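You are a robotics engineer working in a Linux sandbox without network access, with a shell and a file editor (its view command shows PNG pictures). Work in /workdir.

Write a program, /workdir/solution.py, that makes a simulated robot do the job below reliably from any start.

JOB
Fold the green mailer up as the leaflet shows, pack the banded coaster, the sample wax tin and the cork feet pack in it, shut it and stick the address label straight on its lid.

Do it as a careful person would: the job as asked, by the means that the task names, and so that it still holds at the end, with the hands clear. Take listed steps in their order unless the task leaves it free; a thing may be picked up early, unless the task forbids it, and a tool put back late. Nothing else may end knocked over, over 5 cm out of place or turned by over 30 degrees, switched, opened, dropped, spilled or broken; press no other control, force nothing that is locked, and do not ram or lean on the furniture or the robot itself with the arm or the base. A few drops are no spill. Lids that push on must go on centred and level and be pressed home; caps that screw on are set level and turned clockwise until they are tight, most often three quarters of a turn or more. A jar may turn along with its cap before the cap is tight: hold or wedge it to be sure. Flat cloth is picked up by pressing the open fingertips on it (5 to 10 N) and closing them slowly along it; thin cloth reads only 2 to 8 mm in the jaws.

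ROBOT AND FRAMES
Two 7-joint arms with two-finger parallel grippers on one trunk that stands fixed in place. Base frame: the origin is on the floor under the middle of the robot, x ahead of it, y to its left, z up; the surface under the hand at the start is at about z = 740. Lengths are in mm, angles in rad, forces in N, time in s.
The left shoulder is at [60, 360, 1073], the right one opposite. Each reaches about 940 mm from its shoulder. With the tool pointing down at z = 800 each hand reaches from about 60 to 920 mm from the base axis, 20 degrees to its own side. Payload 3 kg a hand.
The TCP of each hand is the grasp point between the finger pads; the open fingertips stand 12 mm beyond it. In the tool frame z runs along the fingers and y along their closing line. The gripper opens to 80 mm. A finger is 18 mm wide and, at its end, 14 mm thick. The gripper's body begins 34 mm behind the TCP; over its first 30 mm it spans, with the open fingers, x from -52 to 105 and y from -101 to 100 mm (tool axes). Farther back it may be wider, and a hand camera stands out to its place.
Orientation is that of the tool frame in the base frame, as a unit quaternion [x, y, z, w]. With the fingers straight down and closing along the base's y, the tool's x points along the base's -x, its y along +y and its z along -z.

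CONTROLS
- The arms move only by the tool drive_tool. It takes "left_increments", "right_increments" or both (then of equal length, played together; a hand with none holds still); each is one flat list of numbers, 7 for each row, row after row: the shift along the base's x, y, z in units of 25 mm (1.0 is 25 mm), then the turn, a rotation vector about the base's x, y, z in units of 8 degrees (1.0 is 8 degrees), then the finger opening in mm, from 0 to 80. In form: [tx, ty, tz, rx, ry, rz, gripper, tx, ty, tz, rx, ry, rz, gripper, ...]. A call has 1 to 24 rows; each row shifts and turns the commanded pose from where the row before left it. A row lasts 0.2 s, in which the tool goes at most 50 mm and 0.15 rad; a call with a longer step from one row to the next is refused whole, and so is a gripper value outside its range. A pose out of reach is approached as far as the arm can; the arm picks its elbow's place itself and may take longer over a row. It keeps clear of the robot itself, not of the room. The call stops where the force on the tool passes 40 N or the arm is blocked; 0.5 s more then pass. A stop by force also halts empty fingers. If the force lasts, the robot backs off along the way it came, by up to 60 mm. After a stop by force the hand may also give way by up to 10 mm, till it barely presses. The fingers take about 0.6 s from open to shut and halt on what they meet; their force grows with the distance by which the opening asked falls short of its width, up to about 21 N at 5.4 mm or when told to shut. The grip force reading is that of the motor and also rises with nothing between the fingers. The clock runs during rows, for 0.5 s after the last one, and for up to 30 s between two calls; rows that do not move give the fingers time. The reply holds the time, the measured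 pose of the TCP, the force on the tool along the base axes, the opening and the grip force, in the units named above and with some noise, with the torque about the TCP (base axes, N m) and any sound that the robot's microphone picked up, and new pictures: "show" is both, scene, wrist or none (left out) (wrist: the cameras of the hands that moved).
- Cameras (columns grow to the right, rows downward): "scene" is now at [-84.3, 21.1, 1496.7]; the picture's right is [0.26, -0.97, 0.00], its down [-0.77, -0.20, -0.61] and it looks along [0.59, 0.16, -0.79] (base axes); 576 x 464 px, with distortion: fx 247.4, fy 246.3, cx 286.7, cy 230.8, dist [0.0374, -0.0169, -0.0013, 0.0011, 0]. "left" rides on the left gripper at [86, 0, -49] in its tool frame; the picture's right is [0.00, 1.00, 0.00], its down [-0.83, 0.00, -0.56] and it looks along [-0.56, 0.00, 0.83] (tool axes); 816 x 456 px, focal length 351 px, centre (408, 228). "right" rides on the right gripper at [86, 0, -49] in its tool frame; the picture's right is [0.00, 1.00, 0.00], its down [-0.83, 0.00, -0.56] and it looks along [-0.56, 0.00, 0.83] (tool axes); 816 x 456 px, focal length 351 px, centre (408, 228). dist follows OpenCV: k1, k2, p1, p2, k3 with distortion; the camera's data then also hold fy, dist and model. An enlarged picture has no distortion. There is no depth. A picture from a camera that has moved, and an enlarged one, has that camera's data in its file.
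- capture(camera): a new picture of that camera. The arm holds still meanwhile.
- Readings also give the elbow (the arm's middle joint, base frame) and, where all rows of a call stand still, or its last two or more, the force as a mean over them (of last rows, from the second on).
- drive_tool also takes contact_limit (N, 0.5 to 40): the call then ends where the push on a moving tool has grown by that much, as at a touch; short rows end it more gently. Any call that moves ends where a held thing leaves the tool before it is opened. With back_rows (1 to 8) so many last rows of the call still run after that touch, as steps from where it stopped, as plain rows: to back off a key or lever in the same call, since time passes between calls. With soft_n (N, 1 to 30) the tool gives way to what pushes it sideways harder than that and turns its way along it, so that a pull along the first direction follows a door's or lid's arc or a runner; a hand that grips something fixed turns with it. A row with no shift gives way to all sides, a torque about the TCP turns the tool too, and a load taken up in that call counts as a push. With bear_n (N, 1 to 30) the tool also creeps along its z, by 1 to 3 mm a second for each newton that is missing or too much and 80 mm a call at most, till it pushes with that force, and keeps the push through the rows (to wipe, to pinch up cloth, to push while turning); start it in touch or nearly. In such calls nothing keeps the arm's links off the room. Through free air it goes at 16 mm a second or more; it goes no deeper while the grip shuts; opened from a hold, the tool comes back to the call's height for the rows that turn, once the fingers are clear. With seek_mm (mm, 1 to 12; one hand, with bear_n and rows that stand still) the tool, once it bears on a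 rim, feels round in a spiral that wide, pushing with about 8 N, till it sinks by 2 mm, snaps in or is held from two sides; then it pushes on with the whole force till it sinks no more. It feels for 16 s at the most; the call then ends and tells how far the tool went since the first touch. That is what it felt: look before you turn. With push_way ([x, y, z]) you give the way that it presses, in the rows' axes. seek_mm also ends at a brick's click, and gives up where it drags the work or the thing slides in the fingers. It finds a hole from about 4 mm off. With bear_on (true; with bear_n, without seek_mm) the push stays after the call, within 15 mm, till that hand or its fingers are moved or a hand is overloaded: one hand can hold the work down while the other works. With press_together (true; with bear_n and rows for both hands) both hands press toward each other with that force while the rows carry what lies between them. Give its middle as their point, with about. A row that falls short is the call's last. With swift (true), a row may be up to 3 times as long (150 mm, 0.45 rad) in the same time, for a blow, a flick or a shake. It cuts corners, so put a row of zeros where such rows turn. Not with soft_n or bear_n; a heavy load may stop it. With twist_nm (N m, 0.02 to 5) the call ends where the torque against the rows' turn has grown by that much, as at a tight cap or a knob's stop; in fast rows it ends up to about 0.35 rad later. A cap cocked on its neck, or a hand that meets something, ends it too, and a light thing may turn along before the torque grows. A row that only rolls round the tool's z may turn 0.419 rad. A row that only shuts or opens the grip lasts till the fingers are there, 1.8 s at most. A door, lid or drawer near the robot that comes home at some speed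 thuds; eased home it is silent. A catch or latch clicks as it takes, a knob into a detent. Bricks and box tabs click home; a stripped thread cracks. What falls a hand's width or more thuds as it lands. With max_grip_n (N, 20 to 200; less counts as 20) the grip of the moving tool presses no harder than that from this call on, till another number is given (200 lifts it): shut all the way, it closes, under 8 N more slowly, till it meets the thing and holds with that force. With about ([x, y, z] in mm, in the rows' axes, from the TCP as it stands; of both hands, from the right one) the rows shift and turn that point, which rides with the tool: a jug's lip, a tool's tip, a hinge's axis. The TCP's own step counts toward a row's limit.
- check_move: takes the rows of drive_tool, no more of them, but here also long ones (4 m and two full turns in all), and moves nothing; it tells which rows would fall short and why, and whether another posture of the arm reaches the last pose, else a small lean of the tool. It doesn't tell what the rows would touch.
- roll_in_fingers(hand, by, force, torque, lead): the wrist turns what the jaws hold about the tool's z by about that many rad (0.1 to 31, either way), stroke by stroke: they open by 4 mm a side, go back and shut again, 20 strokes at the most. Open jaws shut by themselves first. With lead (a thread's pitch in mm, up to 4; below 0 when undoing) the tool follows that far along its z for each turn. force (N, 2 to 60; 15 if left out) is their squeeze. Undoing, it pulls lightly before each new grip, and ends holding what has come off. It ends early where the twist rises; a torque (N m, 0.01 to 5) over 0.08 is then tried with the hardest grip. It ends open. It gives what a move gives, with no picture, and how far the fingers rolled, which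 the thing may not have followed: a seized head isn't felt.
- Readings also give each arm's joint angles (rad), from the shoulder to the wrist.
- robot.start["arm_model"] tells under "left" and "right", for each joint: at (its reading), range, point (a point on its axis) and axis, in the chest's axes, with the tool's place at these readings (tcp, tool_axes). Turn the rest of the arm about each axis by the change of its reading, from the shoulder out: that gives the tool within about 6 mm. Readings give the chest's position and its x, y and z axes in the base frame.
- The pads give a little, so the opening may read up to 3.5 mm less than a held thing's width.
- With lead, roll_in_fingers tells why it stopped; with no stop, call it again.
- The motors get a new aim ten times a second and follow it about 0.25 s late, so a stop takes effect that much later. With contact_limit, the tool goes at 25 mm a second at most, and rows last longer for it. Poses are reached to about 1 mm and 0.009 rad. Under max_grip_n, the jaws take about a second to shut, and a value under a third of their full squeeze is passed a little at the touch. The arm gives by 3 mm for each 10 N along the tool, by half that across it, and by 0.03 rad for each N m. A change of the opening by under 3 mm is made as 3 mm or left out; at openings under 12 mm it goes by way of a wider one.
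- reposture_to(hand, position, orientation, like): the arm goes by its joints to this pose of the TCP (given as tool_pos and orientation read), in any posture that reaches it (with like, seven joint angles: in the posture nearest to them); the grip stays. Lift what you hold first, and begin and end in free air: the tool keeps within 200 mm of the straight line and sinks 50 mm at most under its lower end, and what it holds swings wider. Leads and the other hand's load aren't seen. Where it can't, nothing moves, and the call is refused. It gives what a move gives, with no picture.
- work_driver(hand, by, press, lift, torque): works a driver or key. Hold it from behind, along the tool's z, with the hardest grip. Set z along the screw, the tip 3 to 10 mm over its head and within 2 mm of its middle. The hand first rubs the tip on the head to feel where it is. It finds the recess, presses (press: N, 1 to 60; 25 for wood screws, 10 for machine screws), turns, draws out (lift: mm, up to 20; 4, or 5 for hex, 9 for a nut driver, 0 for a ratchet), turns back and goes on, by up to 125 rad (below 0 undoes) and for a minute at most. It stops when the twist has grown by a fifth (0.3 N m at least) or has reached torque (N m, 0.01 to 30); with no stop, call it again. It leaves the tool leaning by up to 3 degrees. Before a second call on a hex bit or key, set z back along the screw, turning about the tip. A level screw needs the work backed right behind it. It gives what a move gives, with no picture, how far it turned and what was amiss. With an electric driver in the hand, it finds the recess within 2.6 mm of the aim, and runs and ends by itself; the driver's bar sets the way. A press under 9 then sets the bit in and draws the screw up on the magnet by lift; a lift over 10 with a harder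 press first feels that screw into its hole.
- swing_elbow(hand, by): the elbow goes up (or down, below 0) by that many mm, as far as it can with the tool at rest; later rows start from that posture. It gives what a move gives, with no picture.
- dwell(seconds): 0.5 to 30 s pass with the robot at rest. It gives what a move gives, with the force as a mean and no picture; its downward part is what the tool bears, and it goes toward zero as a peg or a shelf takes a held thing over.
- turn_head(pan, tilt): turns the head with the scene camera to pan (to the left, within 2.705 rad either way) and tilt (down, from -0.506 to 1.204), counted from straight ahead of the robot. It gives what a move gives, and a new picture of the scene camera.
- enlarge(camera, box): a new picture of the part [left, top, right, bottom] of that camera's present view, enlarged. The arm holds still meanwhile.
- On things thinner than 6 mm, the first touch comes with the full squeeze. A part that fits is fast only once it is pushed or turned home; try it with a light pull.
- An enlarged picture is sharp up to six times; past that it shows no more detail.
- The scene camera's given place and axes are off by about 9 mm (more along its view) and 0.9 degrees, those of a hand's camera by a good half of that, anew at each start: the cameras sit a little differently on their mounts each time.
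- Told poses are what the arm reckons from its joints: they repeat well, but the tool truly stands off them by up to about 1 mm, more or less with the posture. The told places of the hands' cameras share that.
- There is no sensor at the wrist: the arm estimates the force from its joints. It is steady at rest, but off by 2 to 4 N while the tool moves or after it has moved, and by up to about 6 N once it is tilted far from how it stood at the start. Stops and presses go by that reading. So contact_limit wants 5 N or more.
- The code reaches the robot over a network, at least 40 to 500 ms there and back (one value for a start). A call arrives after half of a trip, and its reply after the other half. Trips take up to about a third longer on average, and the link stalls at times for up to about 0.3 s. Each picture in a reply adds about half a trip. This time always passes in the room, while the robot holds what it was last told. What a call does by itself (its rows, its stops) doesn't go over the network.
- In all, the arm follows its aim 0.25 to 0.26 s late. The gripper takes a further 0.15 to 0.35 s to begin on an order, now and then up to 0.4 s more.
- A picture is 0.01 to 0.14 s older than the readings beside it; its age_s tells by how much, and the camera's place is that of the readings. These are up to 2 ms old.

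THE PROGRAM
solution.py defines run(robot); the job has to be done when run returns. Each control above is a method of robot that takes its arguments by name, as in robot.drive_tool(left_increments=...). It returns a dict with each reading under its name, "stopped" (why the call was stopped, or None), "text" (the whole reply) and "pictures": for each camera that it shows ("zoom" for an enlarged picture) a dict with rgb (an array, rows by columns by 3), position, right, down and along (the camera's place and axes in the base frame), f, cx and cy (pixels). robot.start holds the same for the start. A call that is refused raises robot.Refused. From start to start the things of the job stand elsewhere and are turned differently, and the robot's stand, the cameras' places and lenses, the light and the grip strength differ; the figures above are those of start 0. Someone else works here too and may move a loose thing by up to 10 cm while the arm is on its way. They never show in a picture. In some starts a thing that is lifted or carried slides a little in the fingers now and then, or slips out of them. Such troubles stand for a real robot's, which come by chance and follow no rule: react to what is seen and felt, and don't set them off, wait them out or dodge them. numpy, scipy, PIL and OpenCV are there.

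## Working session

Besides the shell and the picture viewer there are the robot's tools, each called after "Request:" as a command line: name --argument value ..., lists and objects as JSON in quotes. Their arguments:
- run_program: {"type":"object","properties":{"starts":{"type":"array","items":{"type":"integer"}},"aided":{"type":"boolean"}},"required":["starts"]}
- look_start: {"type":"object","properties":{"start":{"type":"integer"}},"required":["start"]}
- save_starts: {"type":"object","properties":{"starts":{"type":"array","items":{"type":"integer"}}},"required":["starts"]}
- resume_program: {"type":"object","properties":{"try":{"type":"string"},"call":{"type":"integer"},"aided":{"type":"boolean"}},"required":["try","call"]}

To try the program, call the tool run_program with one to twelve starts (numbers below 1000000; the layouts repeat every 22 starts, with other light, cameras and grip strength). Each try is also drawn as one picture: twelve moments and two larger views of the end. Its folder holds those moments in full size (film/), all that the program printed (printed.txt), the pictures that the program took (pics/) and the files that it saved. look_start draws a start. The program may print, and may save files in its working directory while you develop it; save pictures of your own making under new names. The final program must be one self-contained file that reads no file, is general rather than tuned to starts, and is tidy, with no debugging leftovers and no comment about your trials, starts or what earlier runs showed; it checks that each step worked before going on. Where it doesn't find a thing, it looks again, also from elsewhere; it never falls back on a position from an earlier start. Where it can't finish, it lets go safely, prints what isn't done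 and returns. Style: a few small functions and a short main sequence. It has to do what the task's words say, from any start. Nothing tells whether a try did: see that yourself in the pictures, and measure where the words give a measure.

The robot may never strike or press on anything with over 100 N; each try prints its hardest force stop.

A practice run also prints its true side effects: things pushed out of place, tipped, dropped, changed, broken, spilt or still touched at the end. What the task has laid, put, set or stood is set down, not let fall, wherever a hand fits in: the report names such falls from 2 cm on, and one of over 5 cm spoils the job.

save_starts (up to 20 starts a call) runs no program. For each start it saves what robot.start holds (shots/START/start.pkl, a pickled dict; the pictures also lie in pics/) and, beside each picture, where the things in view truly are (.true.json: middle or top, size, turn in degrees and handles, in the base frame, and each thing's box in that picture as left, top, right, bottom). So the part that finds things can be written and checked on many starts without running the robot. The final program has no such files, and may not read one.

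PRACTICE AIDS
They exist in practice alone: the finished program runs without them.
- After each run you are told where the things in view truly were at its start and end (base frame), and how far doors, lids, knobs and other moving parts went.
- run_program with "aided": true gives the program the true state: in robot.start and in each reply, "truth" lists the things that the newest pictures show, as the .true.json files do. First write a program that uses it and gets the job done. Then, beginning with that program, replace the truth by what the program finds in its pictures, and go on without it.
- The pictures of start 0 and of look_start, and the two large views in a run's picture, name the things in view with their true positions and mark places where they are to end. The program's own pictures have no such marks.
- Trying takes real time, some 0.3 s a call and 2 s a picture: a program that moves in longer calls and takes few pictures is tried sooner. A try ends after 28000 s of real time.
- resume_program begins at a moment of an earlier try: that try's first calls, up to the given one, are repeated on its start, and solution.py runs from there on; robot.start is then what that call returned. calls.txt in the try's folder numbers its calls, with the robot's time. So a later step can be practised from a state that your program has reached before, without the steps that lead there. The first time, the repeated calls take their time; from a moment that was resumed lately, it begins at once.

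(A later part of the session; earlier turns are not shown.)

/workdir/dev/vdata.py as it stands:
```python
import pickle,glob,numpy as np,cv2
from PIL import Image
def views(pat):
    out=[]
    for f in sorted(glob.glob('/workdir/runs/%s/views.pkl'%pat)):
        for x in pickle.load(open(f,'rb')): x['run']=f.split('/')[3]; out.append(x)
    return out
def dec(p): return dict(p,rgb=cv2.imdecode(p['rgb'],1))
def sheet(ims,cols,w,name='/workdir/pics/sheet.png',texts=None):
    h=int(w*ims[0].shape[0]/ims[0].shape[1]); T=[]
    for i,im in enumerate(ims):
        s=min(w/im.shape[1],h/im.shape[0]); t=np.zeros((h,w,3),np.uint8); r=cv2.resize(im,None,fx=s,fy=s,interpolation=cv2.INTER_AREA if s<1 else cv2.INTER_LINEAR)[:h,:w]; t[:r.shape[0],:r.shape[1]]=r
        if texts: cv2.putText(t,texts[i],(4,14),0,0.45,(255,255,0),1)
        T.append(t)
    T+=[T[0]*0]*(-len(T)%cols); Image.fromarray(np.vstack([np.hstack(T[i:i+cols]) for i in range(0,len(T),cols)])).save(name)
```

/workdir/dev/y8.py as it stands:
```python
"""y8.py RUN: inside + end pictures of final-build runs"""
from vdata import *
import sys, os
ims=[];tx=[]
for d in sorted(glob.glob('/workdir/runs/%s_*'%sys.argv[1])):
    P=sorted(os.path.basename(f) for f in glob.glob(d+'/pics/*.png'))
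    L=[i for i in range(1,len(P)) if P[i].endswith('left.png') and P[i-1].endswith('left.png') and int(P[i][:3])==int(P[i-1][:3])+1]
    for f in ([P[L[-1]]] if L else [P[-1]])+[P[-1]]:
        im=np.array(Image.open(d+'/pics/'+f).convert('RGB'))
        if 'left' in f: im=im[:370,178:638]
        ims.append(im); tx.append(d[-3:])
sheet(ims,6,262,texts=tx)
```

Request:
run_program --starts '[353,354,355,356,357,358,359,360,361,362,363,364]'

```text
start 353: the program ran to its end; ended at 975 s after 520 calls; force stops 0; side effects: none; picture: runs/168_start353/film.png
truly, at the start (base frame, mm): green mailer middle [410.0, 85.0, 741.0], turned -99.0 degrees; banded coaster middle [322.0, 318.0, 791.0], turned -90.0 degrees; green mailer inside top [414.0, 84.0, 743.0], turned -99.0 degrees; sample wax tin middle [341.0, 425.0, 748.0], turned -175.0 degrees; cork feet pack middle [503.0, 432.0, 748.0], turned 126.0 degrees; address label middle [426.0, -325.0, 815.0], turned -77.0 degrees; green mailer right lid wing middle [584.0, -61.0, 741.0], turned to 0.0 degrees (shut 90.0, open 0.0); green mailer tuck flap middle [693.0, 40.0, 741.0], turned to -0.0 degrees (shut 90.0, open 0.0); green mailer lid middle [601.0, 55.0, 741.0], turned to -0.0 degrees (shut 90.0, open 0.0); green mailer left inner wall middle [443.0, 292.0, 741.0], turned to 0.0 degrees (shut 90.0, open 0.0); green mailer left wall top middle [437.0, 257.0, 741.0], turned to 0.0 degrees (shut 90.0, open 0.0); green mailer right back ear middle [485.0, -57.0, 741.0], turned to 0.0 degrees (shut 90.0, open 0.0); coaster stand middle [322.0, 318.0, 748.0], turned -80.0 degrees; green mailer back wall middle [507.0, 70.0, 741.0], turned to -0.0 degrees (shut 90.0, open 0.0);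 green mailer left outer wall middle [432.0, 220.0, 741.0], turned to 0.0 degrees (shut 90.0, open 0.0); green mailer left back ear middle [525.0, 197.0, 741.0], turned to 0.0 degrees (shut 90.0, open 0.0)
truly, at the end (base frame, mm): green mailer middle [518.0, 71.0, 741.0], turned -86.0 degrees; address label middle [516.0, 70.0, 808.0], turned -86.0 degrees; small gauge middle [457.0, 748.0, 768.0], turned -90.0 degrees; label feeder middle [451.0, -319.0, 777.0], turned -77.0 degrees; coaster stand middle [322.0, 318.0, 748.0], turned -80.0 degrees
truly, parts that move: green mailer right lid wing turns from 90 (shut) to 0 (open) degrees: 0 at the start, -1.4 to 147.5 on the way, 89.1 at the end; green mailer tuck flap turns from 90 (shut) to 0 (open) degrees: -0 at the start, -0.7 to 115.3 on the way, 88.1 at the end; green mailer lid turns from 90 (shut) to 0 (open) degrees: -0 at the start, -11.1 to 91.5 on the way, 91.5 at the end; green mailer left inner wall turns from 90 (shut) to 0 (open) degrees: 0 at the start, 0 to 102.8 on the way, 89.7 at the end; green mailer left wall top turns from 90 (shut) to 0 (open) degrees: 0 at the start, 0 to 98.5 on the way, 89.7 at the end; green mailer right back ear turns from 90 (shut) to 0 (open) degrees: 0 at the start, 0 to 154.6 on the way, 89.6 at the end; green mailer back wall turns from 90 (shut) to 0 (open) degrees: -0 at the start, -0 to 136.3 on the way, 90.6 at the end; green mailer left outer wall turns from 90 (shut) to 0 (open) degrees: 0 at the start, -1.1 to 90.4 on the way, 89.6 at the end
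Trouble: a move was stopped: stopped (left hand): the held thing left the tool; the commanded pose is now the measured one

start 354: the program ran to its end; ended at 949 s after 492 calls; force stops 1, the hardest at 40 N; side effects: none; picture: runs/168_start354/film.png
truly, at the start (base frame, mm): green mailer middle [491.0, 54.0, 741.0], turned -98.0 degrees; banded coaster middle [526.0, 348.0, 791.0], turned -90.0 degrees; green mailer inside top [495.0, 53.0, 743.0], turned -98.0 degrees; sample wax tin middle [662.0, 256.0, 748.0], turned -100.0 degrees; cork feet pack middle [572.0, 501.0, 748.0], turned 42.0 degrees; address label middle [445.0, -299.0, 815.0], turned -97.0 degrees; coaster stand middle [526.0, 348.0, 748.0], turned -113.0 degrees; green mailer left inner wall middle [520.0, 262.0, 741.0], turned to 0.0 degrees (shut 90.0, open 0.0); green mailer left wall top middle [515.0, 226.0, 741.0], turned to 0.0 degrees (shut 90.0, open 0.0); green mailer right back ear middle [568.0, -87.0, 741.0], turned to 0.0 degrees (shut 90.0, open 0.0); green mailer left front ear middle [414.0, 195.0, 741.0], turned to -0.0 degrees (shut 90.0, open 0.0); green mailer back wall middle [587.0, 40.0, 741.0], turned to -0.0 degrees (shut 90.0, open 0.0); green mailer right outer wall middle [471.0, -82.0, 741.0], turned to 0.0 degrees (shut 90.0, open 0.0); green mailer left outer wall middle [510.0, 189.0, 741.0], turned to 0.0 degrees (shut 90.0, open 0.0); green mailer right wall top middle [466.0, -118.0, 741.0], turned to 0.0 degrees (shut 90.0, open 0.0); green mailer right lid wing middle [667.0, -90.0, 741.0], turned to 0.0 degrees (shut 90.0, open 0.0)
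truly, at the end (base frame, mm): green mailer middle [505.0, 29.0, 741.0], turned -90.0 degrees; address label middle [502.0, 29.0, 808.0], turned -89.0 degrees; rod pad middle [397.0, 750.0, 759.0], turned -90.0 degrees
truly, parts that move: green mailer left inner wall turns from 90 (shut) to 0 (open) degrees: 0 at the start, 0 to 107.4 on the way, 89.8 at the end; green mailer left wall top turns from 90 (shut) to 0 (open) degrees: 0 at the start, 0 to 98.4 on the way, 89.6 at the end; green mailer right back ear turns from 90 (shut) to 0 (open) degrees: 0 at the start, 0 to 154.2 on the way, 89.6 at the end; green mailer left front ear turns from 90 (shut) to 0 (open) degrees: -0 at the start, -0 to 147.8 on the way, 89.6 at the end; green mailer back wall turns from 90 (shut) to 0 (open) degrees: -0 at the start, -0 to 136.3 on the way, 90.6 at the end; green mailer right outer wall turns from 90 (shut) to 0 (open) degrees: 0 at the start, -1.3 to 90.4 on the way, 89.6 at the end; green mailer left outer wall turns from 90 (shut) to 0 (open) degrees: 0 at the start, -0.9 to 90.1 on the way, 89.6 at the end; green mailer right wall top turns from 90 (shut) to 0 (open) degrees: 0 at the start, 0 to 95 on the way, 91.1 at the end

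start 355: the program ran to its end; ended at 895 s after 489 calls; force stops 0; side effects: none; picture: runs/168_start355/film.png
truly, at the start (base frame, mm): green mailer middle [497.0, -46.0, 741.0], turned -65.0 degrees; banded coaster middle [435.0, 243.0, 791.0], turned -90.0 degrees; green mailer inside top [500.0, -44.0, 743.0], turned -65.0 degrees; sample wax tin middle [462.0, 342.0, 748.0], turned -66.0 degrees; cork feet pack middle [631.0, 312.0, 748.0], turned -113.0 degrees; address label middle [555.0, -417.0, 815.0], turned -112.0 degrees; green mailer right inner wall middle [587.0, -236.0, 741.0], turned to 0.0 degrees (shut 90.0, open 0.0); green mailer right wall top middle [571.0, -203.0, 741.0], turned to 0.0 degrees (shut 90.0, open 0.0); green mailer right outer wall middle [555.0, -170.0, 741.0], turned to 0.0 degrees (shut 90.0, open 0.0); coaster stand middle [435.0, 243.0, 748.0], turned -110.0 degrees; green mailer right back ear middle [639.0, -121.0, 741.0], turned to 0.0 degrees (shut 90.0, open 0.0); label feeder middle [579.0, -427.0, 777.0], turned -112.0 degrees; green mailer right front ear middle [465.0, -204.0, 741.0], turned to -0.0 degrees (shut 90.0, open 0.0); green mailer left lid wing middle [622.0, 143.0, 741.0], turned to 0.0 degrees (shut 90.0, open 0.0); mailer leaflet middle [782.0, -448.0, 873.0], turned -90.0 degrees; green mailer right lid wing middle [723.0, -69.0, 741.0], turned to 0.0 degrees (shut 90.0, open 0.0)
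truly, at the end (base frame, mm): green mailer middle [505.0, -65.0, 741.0], turned -90.0 degrees; address label middle [503.0, -64.0, 808.0], turned -90.0 degrees; rod pad middle [397.0, 650.0, 759.0], turned -90.0 degrees; small gauge middle [557.0, 648.0, 768.0], turned -90.0 degrees; nut board middle [487.0, 708.0, 750.0], turned -90.0 degrees; label feeder middle [580.0, -428.0, 777.0], turned -111.0 degrees
truly, parts that move: green mailer right inner wall turns from 90 (shut) to 0 (open) degrees: 0 at the start, 0 to 131.2 on the way, 88.1 at the end; green mailer right wall top turns from 90 (shut) to 0 (open) degrees: 0 at the start, 0 to 95 on the way, 91.3 at the end; green mailer right outer wall turns from 90 (shut) to 0 (open) degrees: 0 at the start, -0.9 to 90.4 on the way, 89.6 at the end; green mailer right back ear turns from 90 (shut) to 0 (open) degrees: 0 at the start, 0 to 155.2 on the way, 89.6 at the end; green mailer right front ear turns from 90 (shut) to 0 (open) degrees: -0 at the start, -0 to 149.6 on the way, 89.6 at the end; green mailer left lid wing turns from 90 (shut) to 0 (open) degrees: 0 at the start, -1.1 to 152.8 on the way, 89.1 at the end; green mailer right lid wing turns from 90 (shut) to 0 (open) degrees: 0 at the start, -1.4 to 152.2 on the way, 89.1 at the end; green mailer back wall turns from 90 (shut) to 0 (open) degrees: -0 at the start, -0 to 135.8 on the way, 90.6 at the end

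start 356: the program ran to its end; ended at 1091 s after 514 calls; force stops 0; side effects: none; picture: runs/168_start356/film.png
truly, at the start (base frame, mm): green mailer middle [387.0, 52.0, 741.0], turned -81.0 degrees; banded coaster middle [392.0, 387.0, 791.0], turned -90.0 degrees; green mailer inside top [391.0, 52.0, 743.0], turned -81.0 degrees; sample wax tin middle [553.0, 413.0, 748.0], turned 11.0 degrees; cork feet pack middle [515.0, 297.0, 748.0], turned 0.0 degrees; address label middle [443.0, -344.0, 815.0], turned -120.0 degrees; coaster stand middle [392.0, 387.0, 748.0], turned -64.0 degrees; green mailer left inner wall middle [354.0, 259.0, 741.0], turned to 0.0 degrees (shut 90.0, open 0.0); green mailer left wall top middle [359.0, 223.0, 741.0], turned to 0.0 degrees (shut 90.0, open 0.0); green mailer left back ear middle [462.0, 194.0, 741.0], turned to 0.0 degrees (shut 90.0, open 0.0); green mailer left outer wall middle [365.0, 187.0, 741.0], turned to 0.0 degrees (shut 90.0, open 0.0); green mailer left lid wing middle [560.0, 198.0, 741.0], turned to 0.0 degrees (shut 90.0, open 0.0); green mailer right lid wing middle [598.0, -33.0, 741.0], turned to 0.0 degrees (shut 90.0, open 0.0); green mailer lid middle [578.0, 83.0, 741.0], turned to -0.0 degrees (shut 90.0, open 0.0); green mailer right back ear middle [503.0, -60.0, 741.0], turned to 0.0 degrees (shut 90.0, open 0.0); green mailer tuck flap middle [669.0, 97.0, 741.0], turned to -0.0 degrees (shut 90.0, open 0.0)
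truly, at the end (base frame, mm): green mailer middle [488.0, 18.0, 741.0], turned -90.0 degrees; address label middle [486.0, 18.0, 808.0], turned -89.0 degrees; small gauge middle [457.0, 748.0, 768.0], turned -90.0 degrees; coaster stand middle [392.0, 387.0, 748.0], turned -64.0 degrees; label feeder middle [466.0, -357.0, 777.0], turned -120.0 degrees
truly, parts that move: green mailer left inner wall turns from 90 (shut) to 0 (open) degrees: 0 at the start, 0 to 106.4 on the way, 90.1 at the end; green mailer left wall top turns from 90 (shut) to 0 (open) degrees: 0 at the start, 0 to 98.4 on the way, 89.3 at the end; green mailer left back ear turns from 90 (shut) to 0 (open) degrees: 0 at the start, 0 to 154.5 on the way, 89.6 at the end; green mailer left outer wall turns from 90 (shut) to 0 (open) degrees: 0 at the start, -0.9 to 90.4 on the way, 89.6 at the end; green mailer left lid wing turns from 90 (shut) to 0 (open) degrees: 0 at the start, -1.1 to 157.7 on the way, 92.9 at the end; green mailer right lid wing turns from 90 (shut) to 0 (open) degrees: 0 at the start, -1.5 to 152.9 on the way, 89.4 at the end; green mailer lid turns from 90 (shut) to 0 (open) degrees: -0 at the start, -7.8 to 91.5 on the way, 91.5 at the end; green mailer right back ear turns from 90 (shut) to 0 (open) degrees: 0 at the start, 0 to 155.3 on the way, 89.6 at the end
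Trouble: the cork is not in the fingers

start 357: the program ran to its end; ended at 948 s after 511 calls; force stops 0; side effects: none; picture: runs/168_start357/film.png
truly, at the start (base frame, mm): green mailer middle [527.0, -107.0, 741.0], turned -69.0 degrees; banded coaster middle [553.0, 320.0, 791.0], turned -90.0 degrees; green mailer inside top [531.0, -106.0, 743.0], turned -69.0 degrees; sample wax tin middle [553.0, 146.0, 748.0], turned 117.0 degrees; cork feet pack middle [635.0, 194.0, 748.0], turned -90.0 degrees; address label middle [499.0, -471.0, 815.0], turned -102.0 degrees; green mailer right front ear middle [485.0, -262.0, 741.0], turned to -0.0 degrees (shut 90.0, open 0.0); coaster stand middle [553.0, 320.0, 748.0], turned -91.0 degrees; green mailer left lid wing middle [665.0, 73.0, 741.0], turned to 0.0 degrees (shut 90.0, open 0.0); green mailer front wall middle [437.0, -143.0, 741.0], turned to 0.0 degrees (shut 90.0, open 0.0); green mailer right outer wall middle [577.0, -235.0, 741.0], turned to 0.0 degrees (shut 90.0, open 0.0); green mailer left back ear middle [570.0, 48.0, 741.0], turned to 0.0 degrees (shut 90.0, open 0.0); green mailer right wall top middle [591.0, -269.0, 741.0], turned to 0.0 degrees (shut 90.0, open 0.0); green mailer right inner wall middle [604.0, -303.0, 741.0], turned to 0.0 degrees (shut 90.0, open 0.0); green mailer left inner wall middle [451.0, 88.0, 741.0], turned to 0.0 degrees (shut 90.0, open 0.0); label feeder middle [525.0, -476.0, 777.0], turned -102.0 degrees
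truly, at the end (base frame, mm): green mailer middle [487.0, -49.0, 741.0], turned -89.0 degrees; address label middle [489.0, -50.0, 808.0], turned -89.0 degrees; rod pad middle [397.0, 650.0, 759.0], turned -90.0 degrees; label feeder middle [525.0, -476.0, 777.0], turned -102.0 degrees; small gauge middle [557.0, 648.0, 768.0], turned -90.0 degrees; nut board middle [487.0, 708.0, 750.0], turned -90.0 degrees
truly, parts that move: green mailer right front ear turns from 90 (shut) to 0 (open) degrees: -0 at the start, -0.1 to 149.2 on the way, 89.6 at the end; green mailer left lid wing turns from 90 (shut) to 0 (open) degrees: 0 at the start, -0.7 to 154.4 on the way, 90 at the end; green mailer front wall turns from 90 (shut) to 0 (open) degrees: 0 at the start, -24.9 to 120.9 on the way, 89.4 at the end; green mailer right outer wall turns from 90 (shut) to 0 (open) degrees: 0 at the start, -1.5 to 90.4 on the way, 89.6 at the end; green mailer left back ear turns from 90 (shut) to 0 (open) degrees: 0 at the start, 0 to 153.2 on the way, 89.6 at the end; green mailer right wall top turns from 90 (shut) to 0 (open) degrees: 0 at the start, 0 to 95 on the way, 90.9 at the end; green mailer right inner wall turns from 90 (shut) to 0 (open) degrees: 0 at the start, 0 to 127.5 on the way, 88.5 at the end; green mailer left inner wall turns from 90 (shut) to 0 (open) degrees: 0 at the start, 0 to 108.3 on the way, 89.5 at the end

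start 358: the program ran to its end; ended at 1060 s after 528 calls; force stops 0; side effects: none; picture: runs/168_start358/film.png
truly, at the start (base frame, mm): green mailer middle [411.0, 77.0, 741.0], turned -110.0 degrees; banded coaster middle [440.0, 392.0, 791.0], turned 0.0 degrees; green mailer inside top [414.0, 76.0, 743.0], turned -110.0 degrees; sample wax tin middle [311.0, 281.0, 748.0], turned 62.0 degrees; cork feet pack middle [729.0, 258.0, 748.0], turned -16.0 degrees; address label middle [445.0, -345.0, 815.0], turned -95.0 degrees; coaster stand middle [440.0, 392.0, 748.0], turned -77.0 degrees; green mailer left inner wall middle [483.0, 275.0, 741.0], turned to 0.0 degrees (shut 90.0, open 0.0); green mailer left wall top middle [470.0, 241.0, 741.0], turned to 0.0 degrees (shut 90.0, open 0.0); green mailer left outer wall middle [458.0, 206.0, 741.0], turned to 0.0 degrees (shut 90.0, open 0.0); green mailer left front ear middle [364.0, 231.0, 741.0], turned to -0.0 degrees (shut 90.0, open 0.0); green mailer left back ear middle [545.0, 165.0, 741.0], turned to 0.0 degrees (shut 90.0, open 0.0); green mailer right lid wing middle [553.0, -99.0, 741.0], turned to 0.0 degrees (shut 90.0, open 0.0); green mailer tuck flap middle [679.0, -21.0, 741.0], turned to -0.0 degrees (shut 90.0, open 0.0); mailer leaflet middle [665.0, -352.0, 873.0], turned -87.0 degrees; green mailer lid middle [592.0, 11.0, 741.0], turned to -0.0 degrees (shut 90.0, open 0.0)
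truly, at the end (base frame, mm): green mailer middle [482.0, 12.0, 741.0], turned -90.0 degrees; address label middle [486.0, 11.0, 808.0], turned -90.0 degrees; small gauge middle [457.0, 748.0, 768.0], turned -90.0 degrees; coaster stand middle [440.0, 392.0, 748.0], turned -77.0 degrees; label feeder middle [471.0, -348.0, 777.0], turned -95.0 degrees
truly, parts that move: green mailer left inner wall turns from 90 (shut) to 0 (open) degrees: 0 at the start, -0.1 to 106.9 on the way, 90.1 at the end; green mailer left wall top turns from 90 (shut) to 0 (open) degrees: 0 at the start, -0.2 to 98.2 on the way, 89.3 at the end; green mailer left outer wall turns from 90 (shut) to 0 (open) degrees: 0 at the start, -0.8 to 90.2 on the way, 89.6 at the end; green mailer left front ear turns from 90 (shut) to 0 (open) degrees: -0 at the start, -0 to 152.1 on the way, 89.6 at the end; green mailer left back ear turns from 90 (shut) to 0 (open) degrees: 0 at the start, 0 to 154.4 on the way, 89.6 at the end; green mailer right lid wing turns from 90 (shut) to 0 (open) degrees: 0 at the start, -1.5 to 151.2 on the way, 89.1 at the end; green mailer tuck flap turns from 90 (shut) to 0 (open) degrees: -0 at the start, -0.5 to 111.8 on the way, 88.2 at the end; green mailer lid turns from 90 (shut) to 0 (open) degrees: -0 at the start, -8.8 to 91.4 on the way, 91.4 at the end
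Trouble: the back ear is not folded far enough

start 359: the program ran to its end; ended at 959 s after 492 calls; force stops 0; side effects: none; picture: runs/168_start359/film.png
truly, at the start (base frame, mm): green mailer middle [489.0, 59.0, 741.0], turned -64.0 degrees; banded coaster middle [512.0, 380.0, 791.0], turned -90.0 degrees; green mailer inside top [492.0, 61.0, 743.0], turned -64.0 degrees; sample wax tin middle [748.0, 360.0, 748.0], turned -171.0 degrees; cork feet pack middle [472.0, 540.0, 748.0], turned 27.0 degrees; address label middle [499.0, -302.0, 815.0], turned -59.0 degrees; coaster stand middle [512.0, 380.0, 748.0], turned -91.0 degrees; green mailer left inner wall middle [395.0, 247.0, 741.0], turned to 0.0 degrees (shut 90.0, open 0.0); green mailer left lid wing middle [610.0, 250.0, 741.0], turned to 0.0 degrees (shut 90.0, open 0.0); green mailer left back ear middle [517.0, 217.0, 741.0], turned to 0.0 degrees (shut 90.0, open 0.0); green mailer left wall top middle [411.0, 215.0, 741.0], turned to 0.0 degrees (shut 90.0, open 0.0); green mailer right wall top middle [566.0, -97.0, 741.0], turned to 0.0 degrees (shut 90.0, open 0.0); green mailer right outer wall middle [550.0, -64.0, 741.0], turned to 0.0 degrees (shut 90.0, open 0.0); green mailer right inner wall middle [582.0, -129.0, 741.0], turned to 0.0 degrees (shut 90.0, open 0.0); green mailer right front ear middle [460.0, -99.0, 741.0], turned to -0.0 degrees (shut 90.0, open 0.0); green mailer left outer wall middle [428.0, 182.0, 741.0], turned to 0.0 degrees (shut 90.0, open 0.0)
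truly, at the end (base frame, mm): green mailer middle [527.0, 48.0, 741.0], turned -90.0 degrees; address label middle [526.0, 49.0, 808.0], turned -90.0 degrees; rod pad middle [397.0, 800.0, 759.0], turned -90.0 degrees
truly, parts that move: green mailer left inner wall turns from 90 (shut) to 0 (open) degrees: 0 at the start, 0 to 106.2 on the way, 89.8 at the end; green mailer left lid wing turns from 90 (shut) to 0 (open) degrees: 0 at the start, -1.6 to 146.6 on the way, 89.1 at the end; green mailer left back ear turns from 90 (shut) to 0 (open) degrees: 0 at the start, 0 to 154.4 on the way, 89.6 at the end; green mailer left wall top turns from 90 (shut) to 0 (open) degrees: 0 at the start, 0 to 98.4 on the way, 89.6 at the end; green mailer right wall top turns from 90 (shut) to 0 (open) degrees: 0 at the start, 0 to 97.5 on the way, 88.7 at the end; green mailer right outer wall turns from 90 (shut) to 0 (open) degrees: 0 at the start, -1.6 to 90.4 on the way, 89.6 at the end; green mailer right inner wall turns from 90 (shut) to 0 (open) degrees: 0 at the start, 0 to 110.4 on the way, 90.7 at the end; green mailer right front ear turns from 90 (shut) to 0 (open) degrees: -0 at the start, -0 to 151.2 on the way, 89.6 at the end
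Trouble: the cork is not in the fingers

start 360: the program ran to its end; ended at 920 s after 484 calls; force stops 0; side effects: none; picture: runs/168_start360/film.png
truly, at the start (base frame, mm): green mailer middle [521.0, -11.0, 741.0], turned -75.0 degrees; banded coaster middle [477.0, 285.0, 791.0], turned 0.0 degrees; green mailer inside top [524.0, -10.0, 743.0], turned -75.0 degrees; sample wax tin middle [613.0, 237.0, 748.0], turned -112.0 degrees; cork feet pack middle [812.0, 240.0, 748.0], turned 109.0 degrees; address label middle [443.0, -394.0, 815.0], turned -124.0 degrees; coaster stand middle [477.0, 285.0, 748.0], turned -102.0 degrees; green mailer right wall top middle [567.0, -179.0, 741.0], turned to 0.0 degrees (shut 90.0, open 0.0); green mailer left inner wall middle [464.0, 191.0, 741.0], turned to 0.0 degrees (shut 90.0, open 0.0); green mailer right back ear middle [648.0, -110.0, 741.0], turned to 0.0 degrees (shut 90.0, open 0.0); green mailer right inner wall middle [577.0, -214.0, 741.0], turned to 0.0 degrees (shut 90.0, open 0.0); green mailer right outer wall middle [557.0, -143.0, 741.0], turned to 0.0 degrees (shut 90.0, open 0.0); green mailer left wall top middle [474.0, 156.0, 741.0], turned to 0.0 degrees (shut 90.0, open 0.0); green mailer left back ear middle [579.0, 138.0, 741.0], turned to 0.0 degrees (shut 90.0, open 0.0); green mailer left outer wall middle [484.0, 121.0, 741.0], turned to 0.0 degrees (shut 90.0, open 0.0); green mailer right lid wing middle [739.0, -72.0, 741.0], turned to 0.0 degrees (shut 90.0, open 0.0)
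truly, at the end (base frame, mm): green mailer middle [485.0, -29.0, 741.0], turned -90.0 degrees; address label middle [485.0, -28.0, 808.0], turned -89.0 degrees; rod pad middle [397.0, 700.0, 759.0], turned -90.0 degrees; label feeder middle [464.0, -409.0, 777.0], turned -123.0 degrees; small gauge middle [557.0, 698.0, 768.0], turned -90.0 degrees
truly, parts that move: green mailer right wall top turns from 90 (shut) to 0 (open) degrees: 0 at the start, 0 to 95 on the way, 88.8 at the end; green mailer left inner wall turns from 90 (shut) to 0 (open) degrees: 0 at the start, 0 to 104.7 on the way, 89.7 at the end; green mailer right back ear turns from 90 (shut) to 0 (open) degrees: 0 at the start, 0 to 155.5 on the way, 89.6 at the end; green mailer right inner wall turns from 90 (shut) to 0 (open) degrees: 0 at the start, 0 to 108.7 on the way, 90.6 at the end; green mailer right outer wall turns from 90 (shut) to 0 (open) degrees: 0 at the start, -1.8 to 90.4 on the way, 89.6 at the end; green mailer left wall top turns from 90 (shut) to 0 (open) degrees: 0 at the start, 0 to 98.3 on the way, 89.7 at the end; green mailer left back ear turns from 90 (shut) to 0 (open) degrees: 0 at the start, 0 to 153.8 on the way, 89.6 at the end; green mailer left outer wall turns from 90 (shut) to 0 (open) degrees: 0 at the start, -1.1 to 90.4 on the way, 89.6 at the end

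start 361: the program ran to its end; ended at 892 s after 495 calls; force stops 0; side effects: none; picture: runs/168_start361/film.png
truly, at the start (base frame, mm): green mailer middle [404.0, 36.0, 741.0], turned -80.0 degrees; banded coaster middle [400.0, 398.0, 791.0], turned -90.0 degrees; green mailer inside top [408.0, 37.0, 743.0], turned -80.0 degrees; sample wax tin middle [706.0, 224.0, 748.0], turned 0.0 degrees; cork feet pack middle [719.0, 389.0, 748.0], turned 110.0 degrees; address label middle [516.0, -325.0, 815.0], turned -77.0 degrees; green mailer right lid wing middle [615.0, -45.0, 741.0], turned to 0.0 degrees (shut 90.0, open 0.0); coaster stand middle [400.0, 398.0, 748.0], turned -97.0 degrees; green mailer right back ear middle [521.0, -74.0, 741.0], turned to 0.0 degrees (shut 90.0, open 0.0); green mailer left inner wall middle [367.0, 243.0, 741.0], turned to 0.0 degrees (shut 90.0, open 0.0); mailer leaflet middle [732.0, -348.0, 873.0], turned -90.0 degrees; label feeder middle [541.0, -319.0, 777.0], turned -77.0 degrees; green mailer left wall top middle [374.0, 208.0, 741.0], turned to 0.0 degrees (shut 90.0, open 0.0); green mailer left outer wall middle [380.0, 171.0, 741.0], turned to 0.0 degrees (shut 90.0, open 0.0); green mailer right inner wall middle [440.0, -171.0, 741.0], turned to 0.0 degrees (shut 90.0, open 0.0); green mailer left back ear middle [476.0, 180.0, 741.0], turned to 0.0 degrees (shut 90.0, open 0.0)
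truly, at the end (base frame, mm): green mailer middle [498.0, 16.0, 741.0], turned -90.0 degrees; address label middle [499.0, 16.0, 808.0], turned -89.0 degrees; rod pad middle [347.0, 750.0, 759.0], turned -90.0 degrees; coaster stand middle [400.0, 398.0, 748.0], turned -97.0 degrees; small gauge middle [507.0, 748.0, 768.0], turned -90.0 degrees
truly, parts that move: green mailer right lid wing turns from 90 (shut) to 0 (open) degrees: 0 at the start, -1.4 to 150.5 on the way, 89.1 at the end; green mailer right back ear turns from 90 (shut) to 0 (open) degrees: 0 at the start, 0 to 154.8 on the way, 89.6 at the end; green mailer left inner wall turns from 90 (shut) to 0 (open) degrees: 0 at the start, 0 to 106.6 on the way, 90.5 at the end; green mailer left wall top turns from 90 (shut) to 0 (open) degrees: 0 at the start, 0 to 98.4 on the way, 88.9 at the end; green mailer left outer wall turns from 90 (shut) to 0 (open) degrees: 0 at the start, -0.7 to 90.4 on the way, 89.6 at the end; green mailer right inner wall turns from 90 (shut) to 0 (open) degrees: 0 at the start, 0 to 131.6 on the way, 88.4 at the end; green mailer left back ear turns from 90 (shut) to 0 (open) degrees: 0 at the start, 0 to 155.1 on the way, 89.6 at the end; green mailer right wall top turns from 90 (shut) to 0 (open) degrees: 0 at the start, 0 to 94.7 on the way, 91 at the end

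start 362: the program ran to its end; ended at 870 s after 494 calls; force stops 0; side effects: none; picture: runs/168_start362/film.png
truly, at the start (base frame, mm): green mailer middle [556.0, -48.0, 741.0], turned -72.0 degrees; banded coaster middle [490.0, 274.0, 791.0], turned -90.0 degrees; green mailer inside top [560.0, -47.0, 743.0], turned -72.0 degrees; sample wax tin middle [720.0, 340.0, 748.0], turned 175.0 degrees; cork feet pack middle [725.0, 264.0, 748.0], turned -153.0 degrees; address label middle [527.0, -386.0, 815.0], turned -78.0 degrees; green mailer right front ear middle [504.0, -200.0, 741.0], turned to -0.0 degrees (shut 90.0, open 0.0); green mailer right outer wall middle [598.0, -179.0, 741.0], turned to 0.0 degrees (shut 90.0, open 0.0); green mailer right wall top middle [609.0, -214.0, 741.0], turned to 0.0 degrees (shut 90.0, open 0.0); label feeder middle [552.0, -381.0, 777.0], turned -78.0 degrees; green mailer right inner wall middle [620.0, -248.0, 741.0], turned to 0.0 degrees (shut 90.0, open 0.0); green mailer front wall middle [464.0, -78.0, 741.0], turned to 0.0 degrees (shut 90.0, open 0.0); green mailer left inner wall middle [492.0, 152.0, 741.0], turned to 0.0 degrees (shut 90.0, open 0.0); coaster stand middle [490.0, 274.0, 748.0], turned -84.0 degrees; green mailer left wall top middle [503.0, 117.0, 741.0], turned to 0.0 degrees (shut 90.0, open 0.0); green mailer left outer wall middle [515.0, 82.0, 741.0], turned to 0.0 degrees (shut 90.0, open 0.0)
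truly, at the end (base frame, mm): green mailer middle [482.0, -19.0, 741.0], turned -89.0 degrees; address label middle [485.0, -18.0, 808.0], turned -88.0 degrees; rod pad middle [447.0, 700.0, 759.0], turned -90.0 degrees; label feeder middle [552.0, -381.0, 777.0], turned -78.0 degrees
truly, parts that move: green mailer right front ear turns from 90 (shut) to 0 (open) degrees: -0 at the start, -0 to 150 on the way, 89.6 at the end; green mailer right outer wall turns from 90 (shut) to 0 (open) degrees: 0 at the start, -1.8 to 90.4 on the way, 89.6 at the end; green mailer right wall top turns from 90 (shut) to 0 (open) degrees: 0 at the start, 0 to 91.8 on the way, 88.1 at the end; green mailer right inner wall turns from 90 (shut) to 0 (open) degrees: 0 at the start, 0 to 128.1 on the way, 91.2 at the end; green mailer front wall turns from 90 (shut) to 0 (open) degrees: 0 at the start, -25 to 120.6 on the way, 89.4 at the end; green mailer left inner wall turns from 90 (shut) to 0 (open) degrees: 0 at the start, 0 to 106.2 on the way, 90 at the end; green mailer left wall top turns from 90 (shut) to 0 (open) degrees: 0 at the start, 0 to 98.4 on the way, 89.4 at the end; green mailer left outer wall turns from 90 (shut) to 0 (open) degrees: 0 at the start, -1.5 to 90.4 on the way, 89.6 at the end

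start 363: the program ran to its end; ended at 1085 s after 638 calls; force stops 2, the hardest at 40 N; side effects: none; picture: runs/168_start363/film.png
truly, at the start (base frame, mm): green mailer middle [512.0, -67.0, 741.0], turned -75.0 degrees; banded coaster middle [560.0, 291.0, 791.0], turned -90.0 degrees; green mailer inside top [516.0, -66.0, 743.0], turned -75.0 degrees; sample wax tin middle [700.0, 229.0, 748.0], turned 117.0 degrees; cork feet pack middle [837.0, 168.0, 748.0], turned -4.0 degrees; address label middle [531.0, -405.0, 815.0], turned -114.0 degrees; green mailer right outer wall middle [548.0, -199.0, 741.0], turned to 0.0 degrees (shut 90.0, open 0.0); green mailer right wall top middle [557.0, -235.0, 741.0], turned to 0.0 degrees (shut 90.0, open 0.0); coaster stand middle [560.0, 291.0, 748.0], turned -66.0 degrees; green mailer right inner wall middle [567.0, -270.0, 741.0], turned to 0.0 degrees (shut 90.0, open 0.0); green mailer right front ear middle [452.0, -216.0, 741.0], turned to -0.0 degrees (shut 90.0, open 0.0); green mailer right back ear middle [638.0, -166.0, 741.0], turned to 0.0 degrees (shut 90.0, open 0.0); label feeder middle [555.0, -416.0, 777.0], turned -114.0 degrees; green mailer left inner wall middle [458.0, 136.0, 741.0], turned to 0.0 degrees (shut 90.0, open 0.0); green mailer front wall middle [418.0, -92.0, 741.0], turned to 0.0 degrees (shut 90.0, open 0.0); green mailer left wall top middle [467.0, 101.0, 741.0], turned to 0.0 degrees (shut 90.0, open 0.0)
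truly, at the end (base frame, mm): green mailer middle [508.0, -25.0, 741.0], turned -89.0 degrees; address label middle [506.0, -26.0, 808.0], turned -89.0 degrees; rod pad middle [447.0, 650.0, 759.0], turned -90.0 degrees; label feeder middle [555.0, -416.0, 777.0], turned -114.0 degrees
truly, parts that move: green mailer right outer wall turns from 90 (shut) to 0 (open) degrees: 0 at the start, -0.2 to 90.4 on the way, 89.6 at the end; green mailer right wall top turns from 90 (shut) to 0 (open) degrees: 0 at the start, -0.1 to 97.4 on the way, 88.9 at the end; green mailer right inner wall turns from 90 (shut) to 0 (open) degrees: 0 at the start, 0 to 108.2 on the way, 90.5 at the end; green mailer right front ear turns from 90 (shut) to 0 (open) degrees: -0 at the start, -0 to 149.6 on the way, 89.6 at the end; green mailer right back ear turns from 90 (shut) to 0 (open) degrees: 0 at the start, 0 to 155 on the way, 89.6 at the end; green mailer left inner wall turns from 90 (shut) to 0 (open) degrees: 0 at the start, 0 to 105.1 on the way, 89.3 at the end; green mailer front wall turns from 90 (shut) to 0 (open) degrees: 0 at the start, -23.4 to 119.1 on the way, 89.4 at the end; green mailer left wall top turns from 90 (shut) to 0 (open) degrees: 0 at the start, 0 to 98.5 on the way, 90.1 at the end
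Trouble: the front edge would not lift
Trouble: a move was stopped: stopped in row 1 (left hand): the force on the tool passed its limit at 40 N (the readings are from after the stop); the commanded pose is now the measured one

start 364: the program ran to its end; ended at 955 s after 519 calls; force stops 0; side effects: none; picture: runs/168_start364/film.png
truly, at the start (base frame, mm): green mailer middle [497.0, 104.0, 741.0], turned -111.0 degrees; banded coaster middle [551.0, 389.0, 791.0], turned -90.0 degrees; green mailer inside top [500.0, 103.0, 743.0], turned -111.0 degrees; sample wax tin middle [764.0, 218.0, 748.0], turned -81.0 degrees; cork feet pack middle [711.0, 391.0, 748.0], turned -120.0 degrees; address label middle [546.0, -353.0, 815.0], turned -61.0 degrees; coaster stand middle [551.0, 389.0, 748.0], turned -77.0 degrees; green mailer left front ear middle [454.0, 259.0, 741.0], turned to -0.0 degrees (shut 90.0, open 0.0); green mailer left inner wall middle [573.0, 300.0, 741.0], turned to 0.0 degrees (shut 90.0, open 0.0); green mailer left wall top middle [560.0, 266.0, 741.0], turned to 0.0 degrees (shut 90.0, open 0.0); green mailer left outer wall middle [547.0, 232.0, 741.0], turned to 0.0 degrees (shut 90.0, open 0.0); green mailer right back ear middle [539.0, -51.0, 741.0], turned to 0.0 degrees (shut 90.0, open 0.0); green mailer right lid wing middle [635.0, -76.0, 741.0], turned to 0.0 degrees (shut 90.0, open 0.0); green mailer right wall top middle [433.0, -58.0, 741.0], turned to 0.0 degrees (shut 90.0, open 0.0); green mailer right outer wall middle [447.0, -23.0, 741.0], turned to 0.0 degrees (shut 90.0, open 0.0); green mailer right inner wall middle [420.0, -91.0, 741.0], turned to 0.0 degrees (shut 90.0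, open 0.0)
truly, at the end (base frame, mm): green mailer middle [509.0, 25.0, 741.0], turned -90.0 degrees; address label middle [509.0, 26.0, 808.0], turned -90.0 degrees; rod pad middle [397.0, 750.0, 759.0], turned -90.0 degrees
truly, parts that move: green mailer left front ear turns from 90 (shut) to 0 (open) degrees: -0 at the start, -0 to 150.6 on the way, 89.6 at the end; green mailer left inner wall turns from 90 (shut) to 0 (open) degrees: 0 at the start, 0 to 104.7 on the way, 89.1 at the end; green mailer left wall top turns from 90 (shut) to 0 (open) degrees: 0 at the start, 0 to 99 on the way, 90.3 at the end; green mailer left outer wall turns from 90 (shut) to 0 (open) degrees: 0 at the start, -0.7 to 90.4 on the way, 89.6 at the end; green mailer right back ear turns from 90 (shut) to 0 (open) degrees: 0 at the start, 0 to 155.3 on the way, 89.6 at the end; green mailer right lid wing turns from 90 (shut) to 0 (open) degrees: 0 at the start, -1.4 to 145.8 on the way, 89.1 at the end; green mailer right wall top turns from 90 (shut) to 0 (open) degrees: 0 at the start, 0 to 92.6 on the way, 88.5 at the end; green mailer right outer wall turns from 90 (shut) to 0 (open) degrees: 0 at the start, -2.5 to 90.4 on the way, 89.6 at the end
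Trouble: a move was stopped: stopped in row 7 (left hand): the held thing left the tool; the commanded pose is now the measured one
```

```bash
cd /workdir; cp solution.py solution_run168.py; for d in runs/168_*; do echo "== $d"; cat $d/printed.txt; done; cd dev; python3 y8.py 168
```

```text
== runs/168_start353
Trouble: a move was stopped: stopped (left hand): the held thing left the tool; the commanded pose is now the measured one
== runs/168_start354
== runs/168_start355
== runs/168_start356
Trouble: the cork is not in the fingers
== runs/168_start357
== runs/168_start358
Trouble: the back ear is not folded far enough
== runs/168_start359
Trouble: the cork is not in the fingers
== runs/168_start360
== runs/168_start361
== runs/168_start362
== runs/168_start363
Trouble: the front edge would not lift
Trouble: a move was stopped: stopped in row 1 (left hand): the force on the tool passed its limit at 40 N (the readings are from after the stop); the commanded pose is now the measured one
== runs/168_start364
Trouble: a move was stopped: stopped in row 7 (left hand): the held thing left the tool; the commanded pose is now the measured one
```

View /workdir/pics/sheet.png

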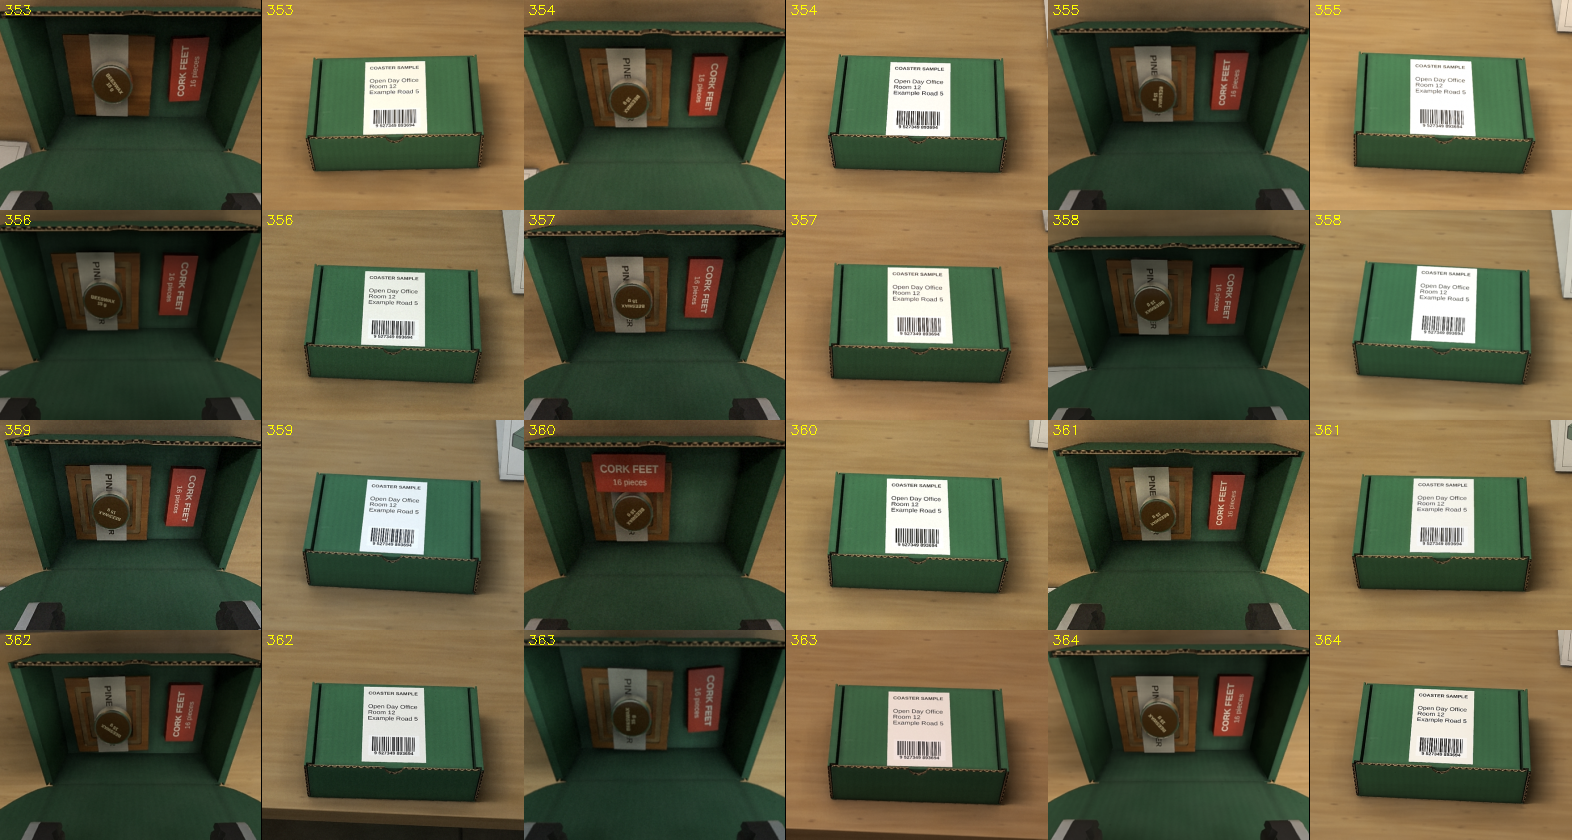

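```bash
cd /workdir; for s in 353 364 363 354; do echo "== $s"; grep -n -i -E "left the tool|limit|thud|stopped" runs/168_start$s/calls.txt | cut -c1-220 | head -20; done; head -5 runs/168_start353/calls.txt | cut -c1-250; ls runs/168_start353 runs/168_start353/pics | head -120
```

```text
== 353
== 364
== 363
== 354
1 1.2 s turn_head
2 2.6 s drive_tool
3 5.0 s reposture_to
4 6.2 s drive_tool
5 12.5 s reposture_to
runs/168_start353:
calls.txt
film
film.png
pics
printed.txt
solution.py

runs/168_start353/pics:
000_left.json
000_left.png
000_right.json
000_right.png
000_scene.json
000_scene.png
001_scene.json
001_scene.png
008_zoom.json
008_zoom.png
013_left.json
013_left.png
015_left.json
015_left.png
018_left.json
018_left.png
020_left.json
020_left.png
028_right.json
028_right.png
030_right.json
030_right.png
033_right.json
033_right.png
035_right.json
035_right.png
039_zoom.json
039_zoom.png
040_zoom.json
040_zoom.png
041_zoom.json
041_zoom.png
042_zoom.json
042_zoom.png
043_zoom.json
043_zoom.png
044_zoom.json
044_zoom.png
051_zoom.json
051_zoom.png
052_left.json
052_left.png
053_right.json
053_right.png
117_right.json
117_right.png
122_zoom.json
122_zoom.png
126_zoom.json
126_zoom.png
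127_right.json
127_right.png
130_zoom.json
130_zoom.png
131_right.json
131_right.png
150_right.json
150_right.png
155_zoom.json
155_zoom.png
159_zoom.json
159_zoom.png
160_left.json
160_left.png
163_zoom.json
163_zoom.png
164_left.json
164_left.png
182_left.json
182_left.png
187_zoom.json
187_zoom.png
191_zoom.json
191_zoom.png
192_left.json
192_left.png
195_zoom.json
195_zoom.png
196_left.json
196_left.png
216_left.json
216_left.png
222_zoom.json
222_zoom.png
226_zoom.json
226_zoom.png
227_right.json
227_right.png
234_zoom.json
234_zoom.png
235_left.json
235_left.png
236_right.json
236_right.png
243_zoom.json
243_zoom.png
244_left.json
244_left.png
245_right.json
245_right.png
253_zoom.json
253_zoom.png
254_left.json
254_left.png
255_right.json
255_right.png
271_zoom.json
271_zoom.png
274_zoom.json
274_zoom.png
275_right.json
```

```bash
cd /workdir; grep -n "^def \|^class \|^# ---" solution.py | sed -n 1,220p | tr '\n' ';' | cut -c1-9000; echo; sed -n '/^def run(robot)/,$p' solution.py
```

```text
25:class Snag(Exception):;29:# ---------------------------------------------------------------- geometry;31:def vec(*parts):;35:def unit(v):;39:def sin(angle):;43:def cos(angle):;47:def rot(axis, angle):;51:def axes(z, x):;58:def along(dip):;63:def lean(angle):;68:def fingers(opening):;72:def raised(pose, height, opening=None):;76:def between(start, end, step, turn):;85:class Frame:;122:# ---------------------------------------------------------------- the robot;124:class Arm:;203:class Rig:;348:# ---------------------------------------------------------------- shapes;368:def mirrored(outline):;372:def part(name, side):;381:def mailer_faces(box, angles):;394:def mailer_outline(box, angles, count):;400:def block(width, depth, half_height, lift=0):;406:def disc(radius):;426:#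 ---------------------------------------------------------------- room on the table;446:def tidied(shares, holes, specks):;452:def clearance(free):;457:def best_place(table, box, angles, needs):;480:# ---------------------------------------------------------------- pictures;485:class View:;586:def fit_mailer(views, box, angles, loose=(), calibrate=False):;621:def search(view, look, place, turns, reach, step):;646:def spot(view, look, place, reach):;665:class Eyes:;850:def survey(rig, eyes):;875:# ---------------------------------------------------------------- front and back wall;881:def edge_pose(box, tilt, push, dip=87, height=0.8, opening=70):;887:def wall_pose(box, tilt, dip, height=0, opening=0, reach=50):;893:def pin_pose(box, u, v, height=0):;898:def pin(rig, box, u, v):;904:def unpin(rig, shift):;910:def feel_edge(rig, box, dip, height, give):;919:def lever_edge(rig, box):;932:def scoop_edge(rig, box):;946:def has_card(rig, side):;952:def grip_card(rig, side):;957:def release_card(rig, eyes, side, opening):;970:def approach(rig, eyes, side, poses, height=CLEAR):;979:def shift_mailer(rig, eyes, side, needs):;989:def lift_front(rig, box, tilt, dip):;1010:def roll_over(rig, box):;1024:def overbend_front(rig, eyes, box):;1032:def raise_back(rig, eyes):;1047:def raise_walls(rig, eyes):;1061:# ---------------------------------------------------------------- side walls;1067:def hold_pose(box, angle, opening=0, height=0, u=64):;1072:def hold_front(rig, eyes, side, angle, u=64):;1078:def free_front(rig, eyes, box, angle):;1083:def ear_pose(box, end, wall, angle, reach, outward, backward, turn, height=0):;1093:def crease_ear(rig, side, way, back):;1099:def crease_ears(rig, box):;1119:def inner_pose(box, u, z, outward, opening):;1126:def flap_pose(box, angle, outward, under=14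, into=1.5):;1134:def roll_poses_side(box):;1141:def straddle_pose(box, opening, z, outward=0):;1146:def palm_pose(box, outward, opening):;1151:def tip_up(rig, box, tilt, front, pivot=HEEL):;1157:def lift_flap(rig, box, rest, tilt, front):;1169:def push_flap(rig, box, angle):;1179:def roll_wall(rig, box):;1185:def lock_wall(rig, box):;1206:def leave_wall(rig, box):;1211:def ear_grip_pose(box, wall, opening=0, away=0):;1217:def span_pose(box, shift=0, height=0, tilt=16, opening=80):;1224:def stand_walls(rig, eyes, side):;1244:def leave_front(rig, eyes, box):;1253:def fold_ears(rig, eyes, side, pivot):;1263:def crease_flap(rig, eyes, side):;1276:def first_wall(rig, eyes, side):;1292:def second_wall(rig, eyes, side):;1311:def close_side(rig, eyes, side, roll):;1318:# ---------------------------------------------------------------- packing;1327:def grip_poses(place, grip):;1334:def best_grip(rig, eyes, name, place, view):;1359:def pick(rig, eyes, name):;1377:def set_down(rig, pose):;1385:def put_coaster(rig, eyes, grip):;1409:def put_flat(rig, eyes, grip):;1425:def is_packed(rig, eyes, name):;1440:def pack(rig, eyes, name, put):;1447:# ---------------------------------------------------------------- the lid;1449:def wing_pose(box, angle, reach, opening, away=0):;1456:def crease_wing(rig, box, depth):;1469:def tuck_pose(box, lid, tuck, opening=0, away=0):;1475:def crease_tuck(rig, box, rest):;1486:def fold_wing(rig, eyes, side, u):;1503:def fold_tuck(rig, eyes):;1517:def vee_pose(box, lid, tuck, dip, depth, slack=0):;1525:def swing_lid(rig, eyes):;1548:def push_pose(box, lid, dip=90, opening=60):;1554:def shut(rig, eyes):;1570:# ---------------------------------------------------------------- the label;1575:def pinch_pose(frame, pinch, point, dip, opening, away=0):;1581:def peel_poses(feeder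, pinch):;1588:def label_pose(box, pinch, slope, height=0, opening=0, back=0):;1594:def take_label(rig, feeder):;1613:def lay_label(rig, eyes, feeder, pinch):;1629:def stick_label(rig, eyes):;1637:def smooth_label(rig, eyes):;1672:def let_go(rig, eyes):;1692:def attempt(rig, eyes, step, details):;1707:def run(robot):;

def run(robot):
    rig = Rig(robot)
    eyes = Eyes(rig)
    for number, (_, step, *details) in enumerate(STEPS):
        if not attempt(rig, eyes, step, details):
            with suppress(Snag, robot.Refused):
                let_go(rig, eyes)
            print('Not done:', '; '.join(task for task, *_ in STEPS[number:]))
            return
```

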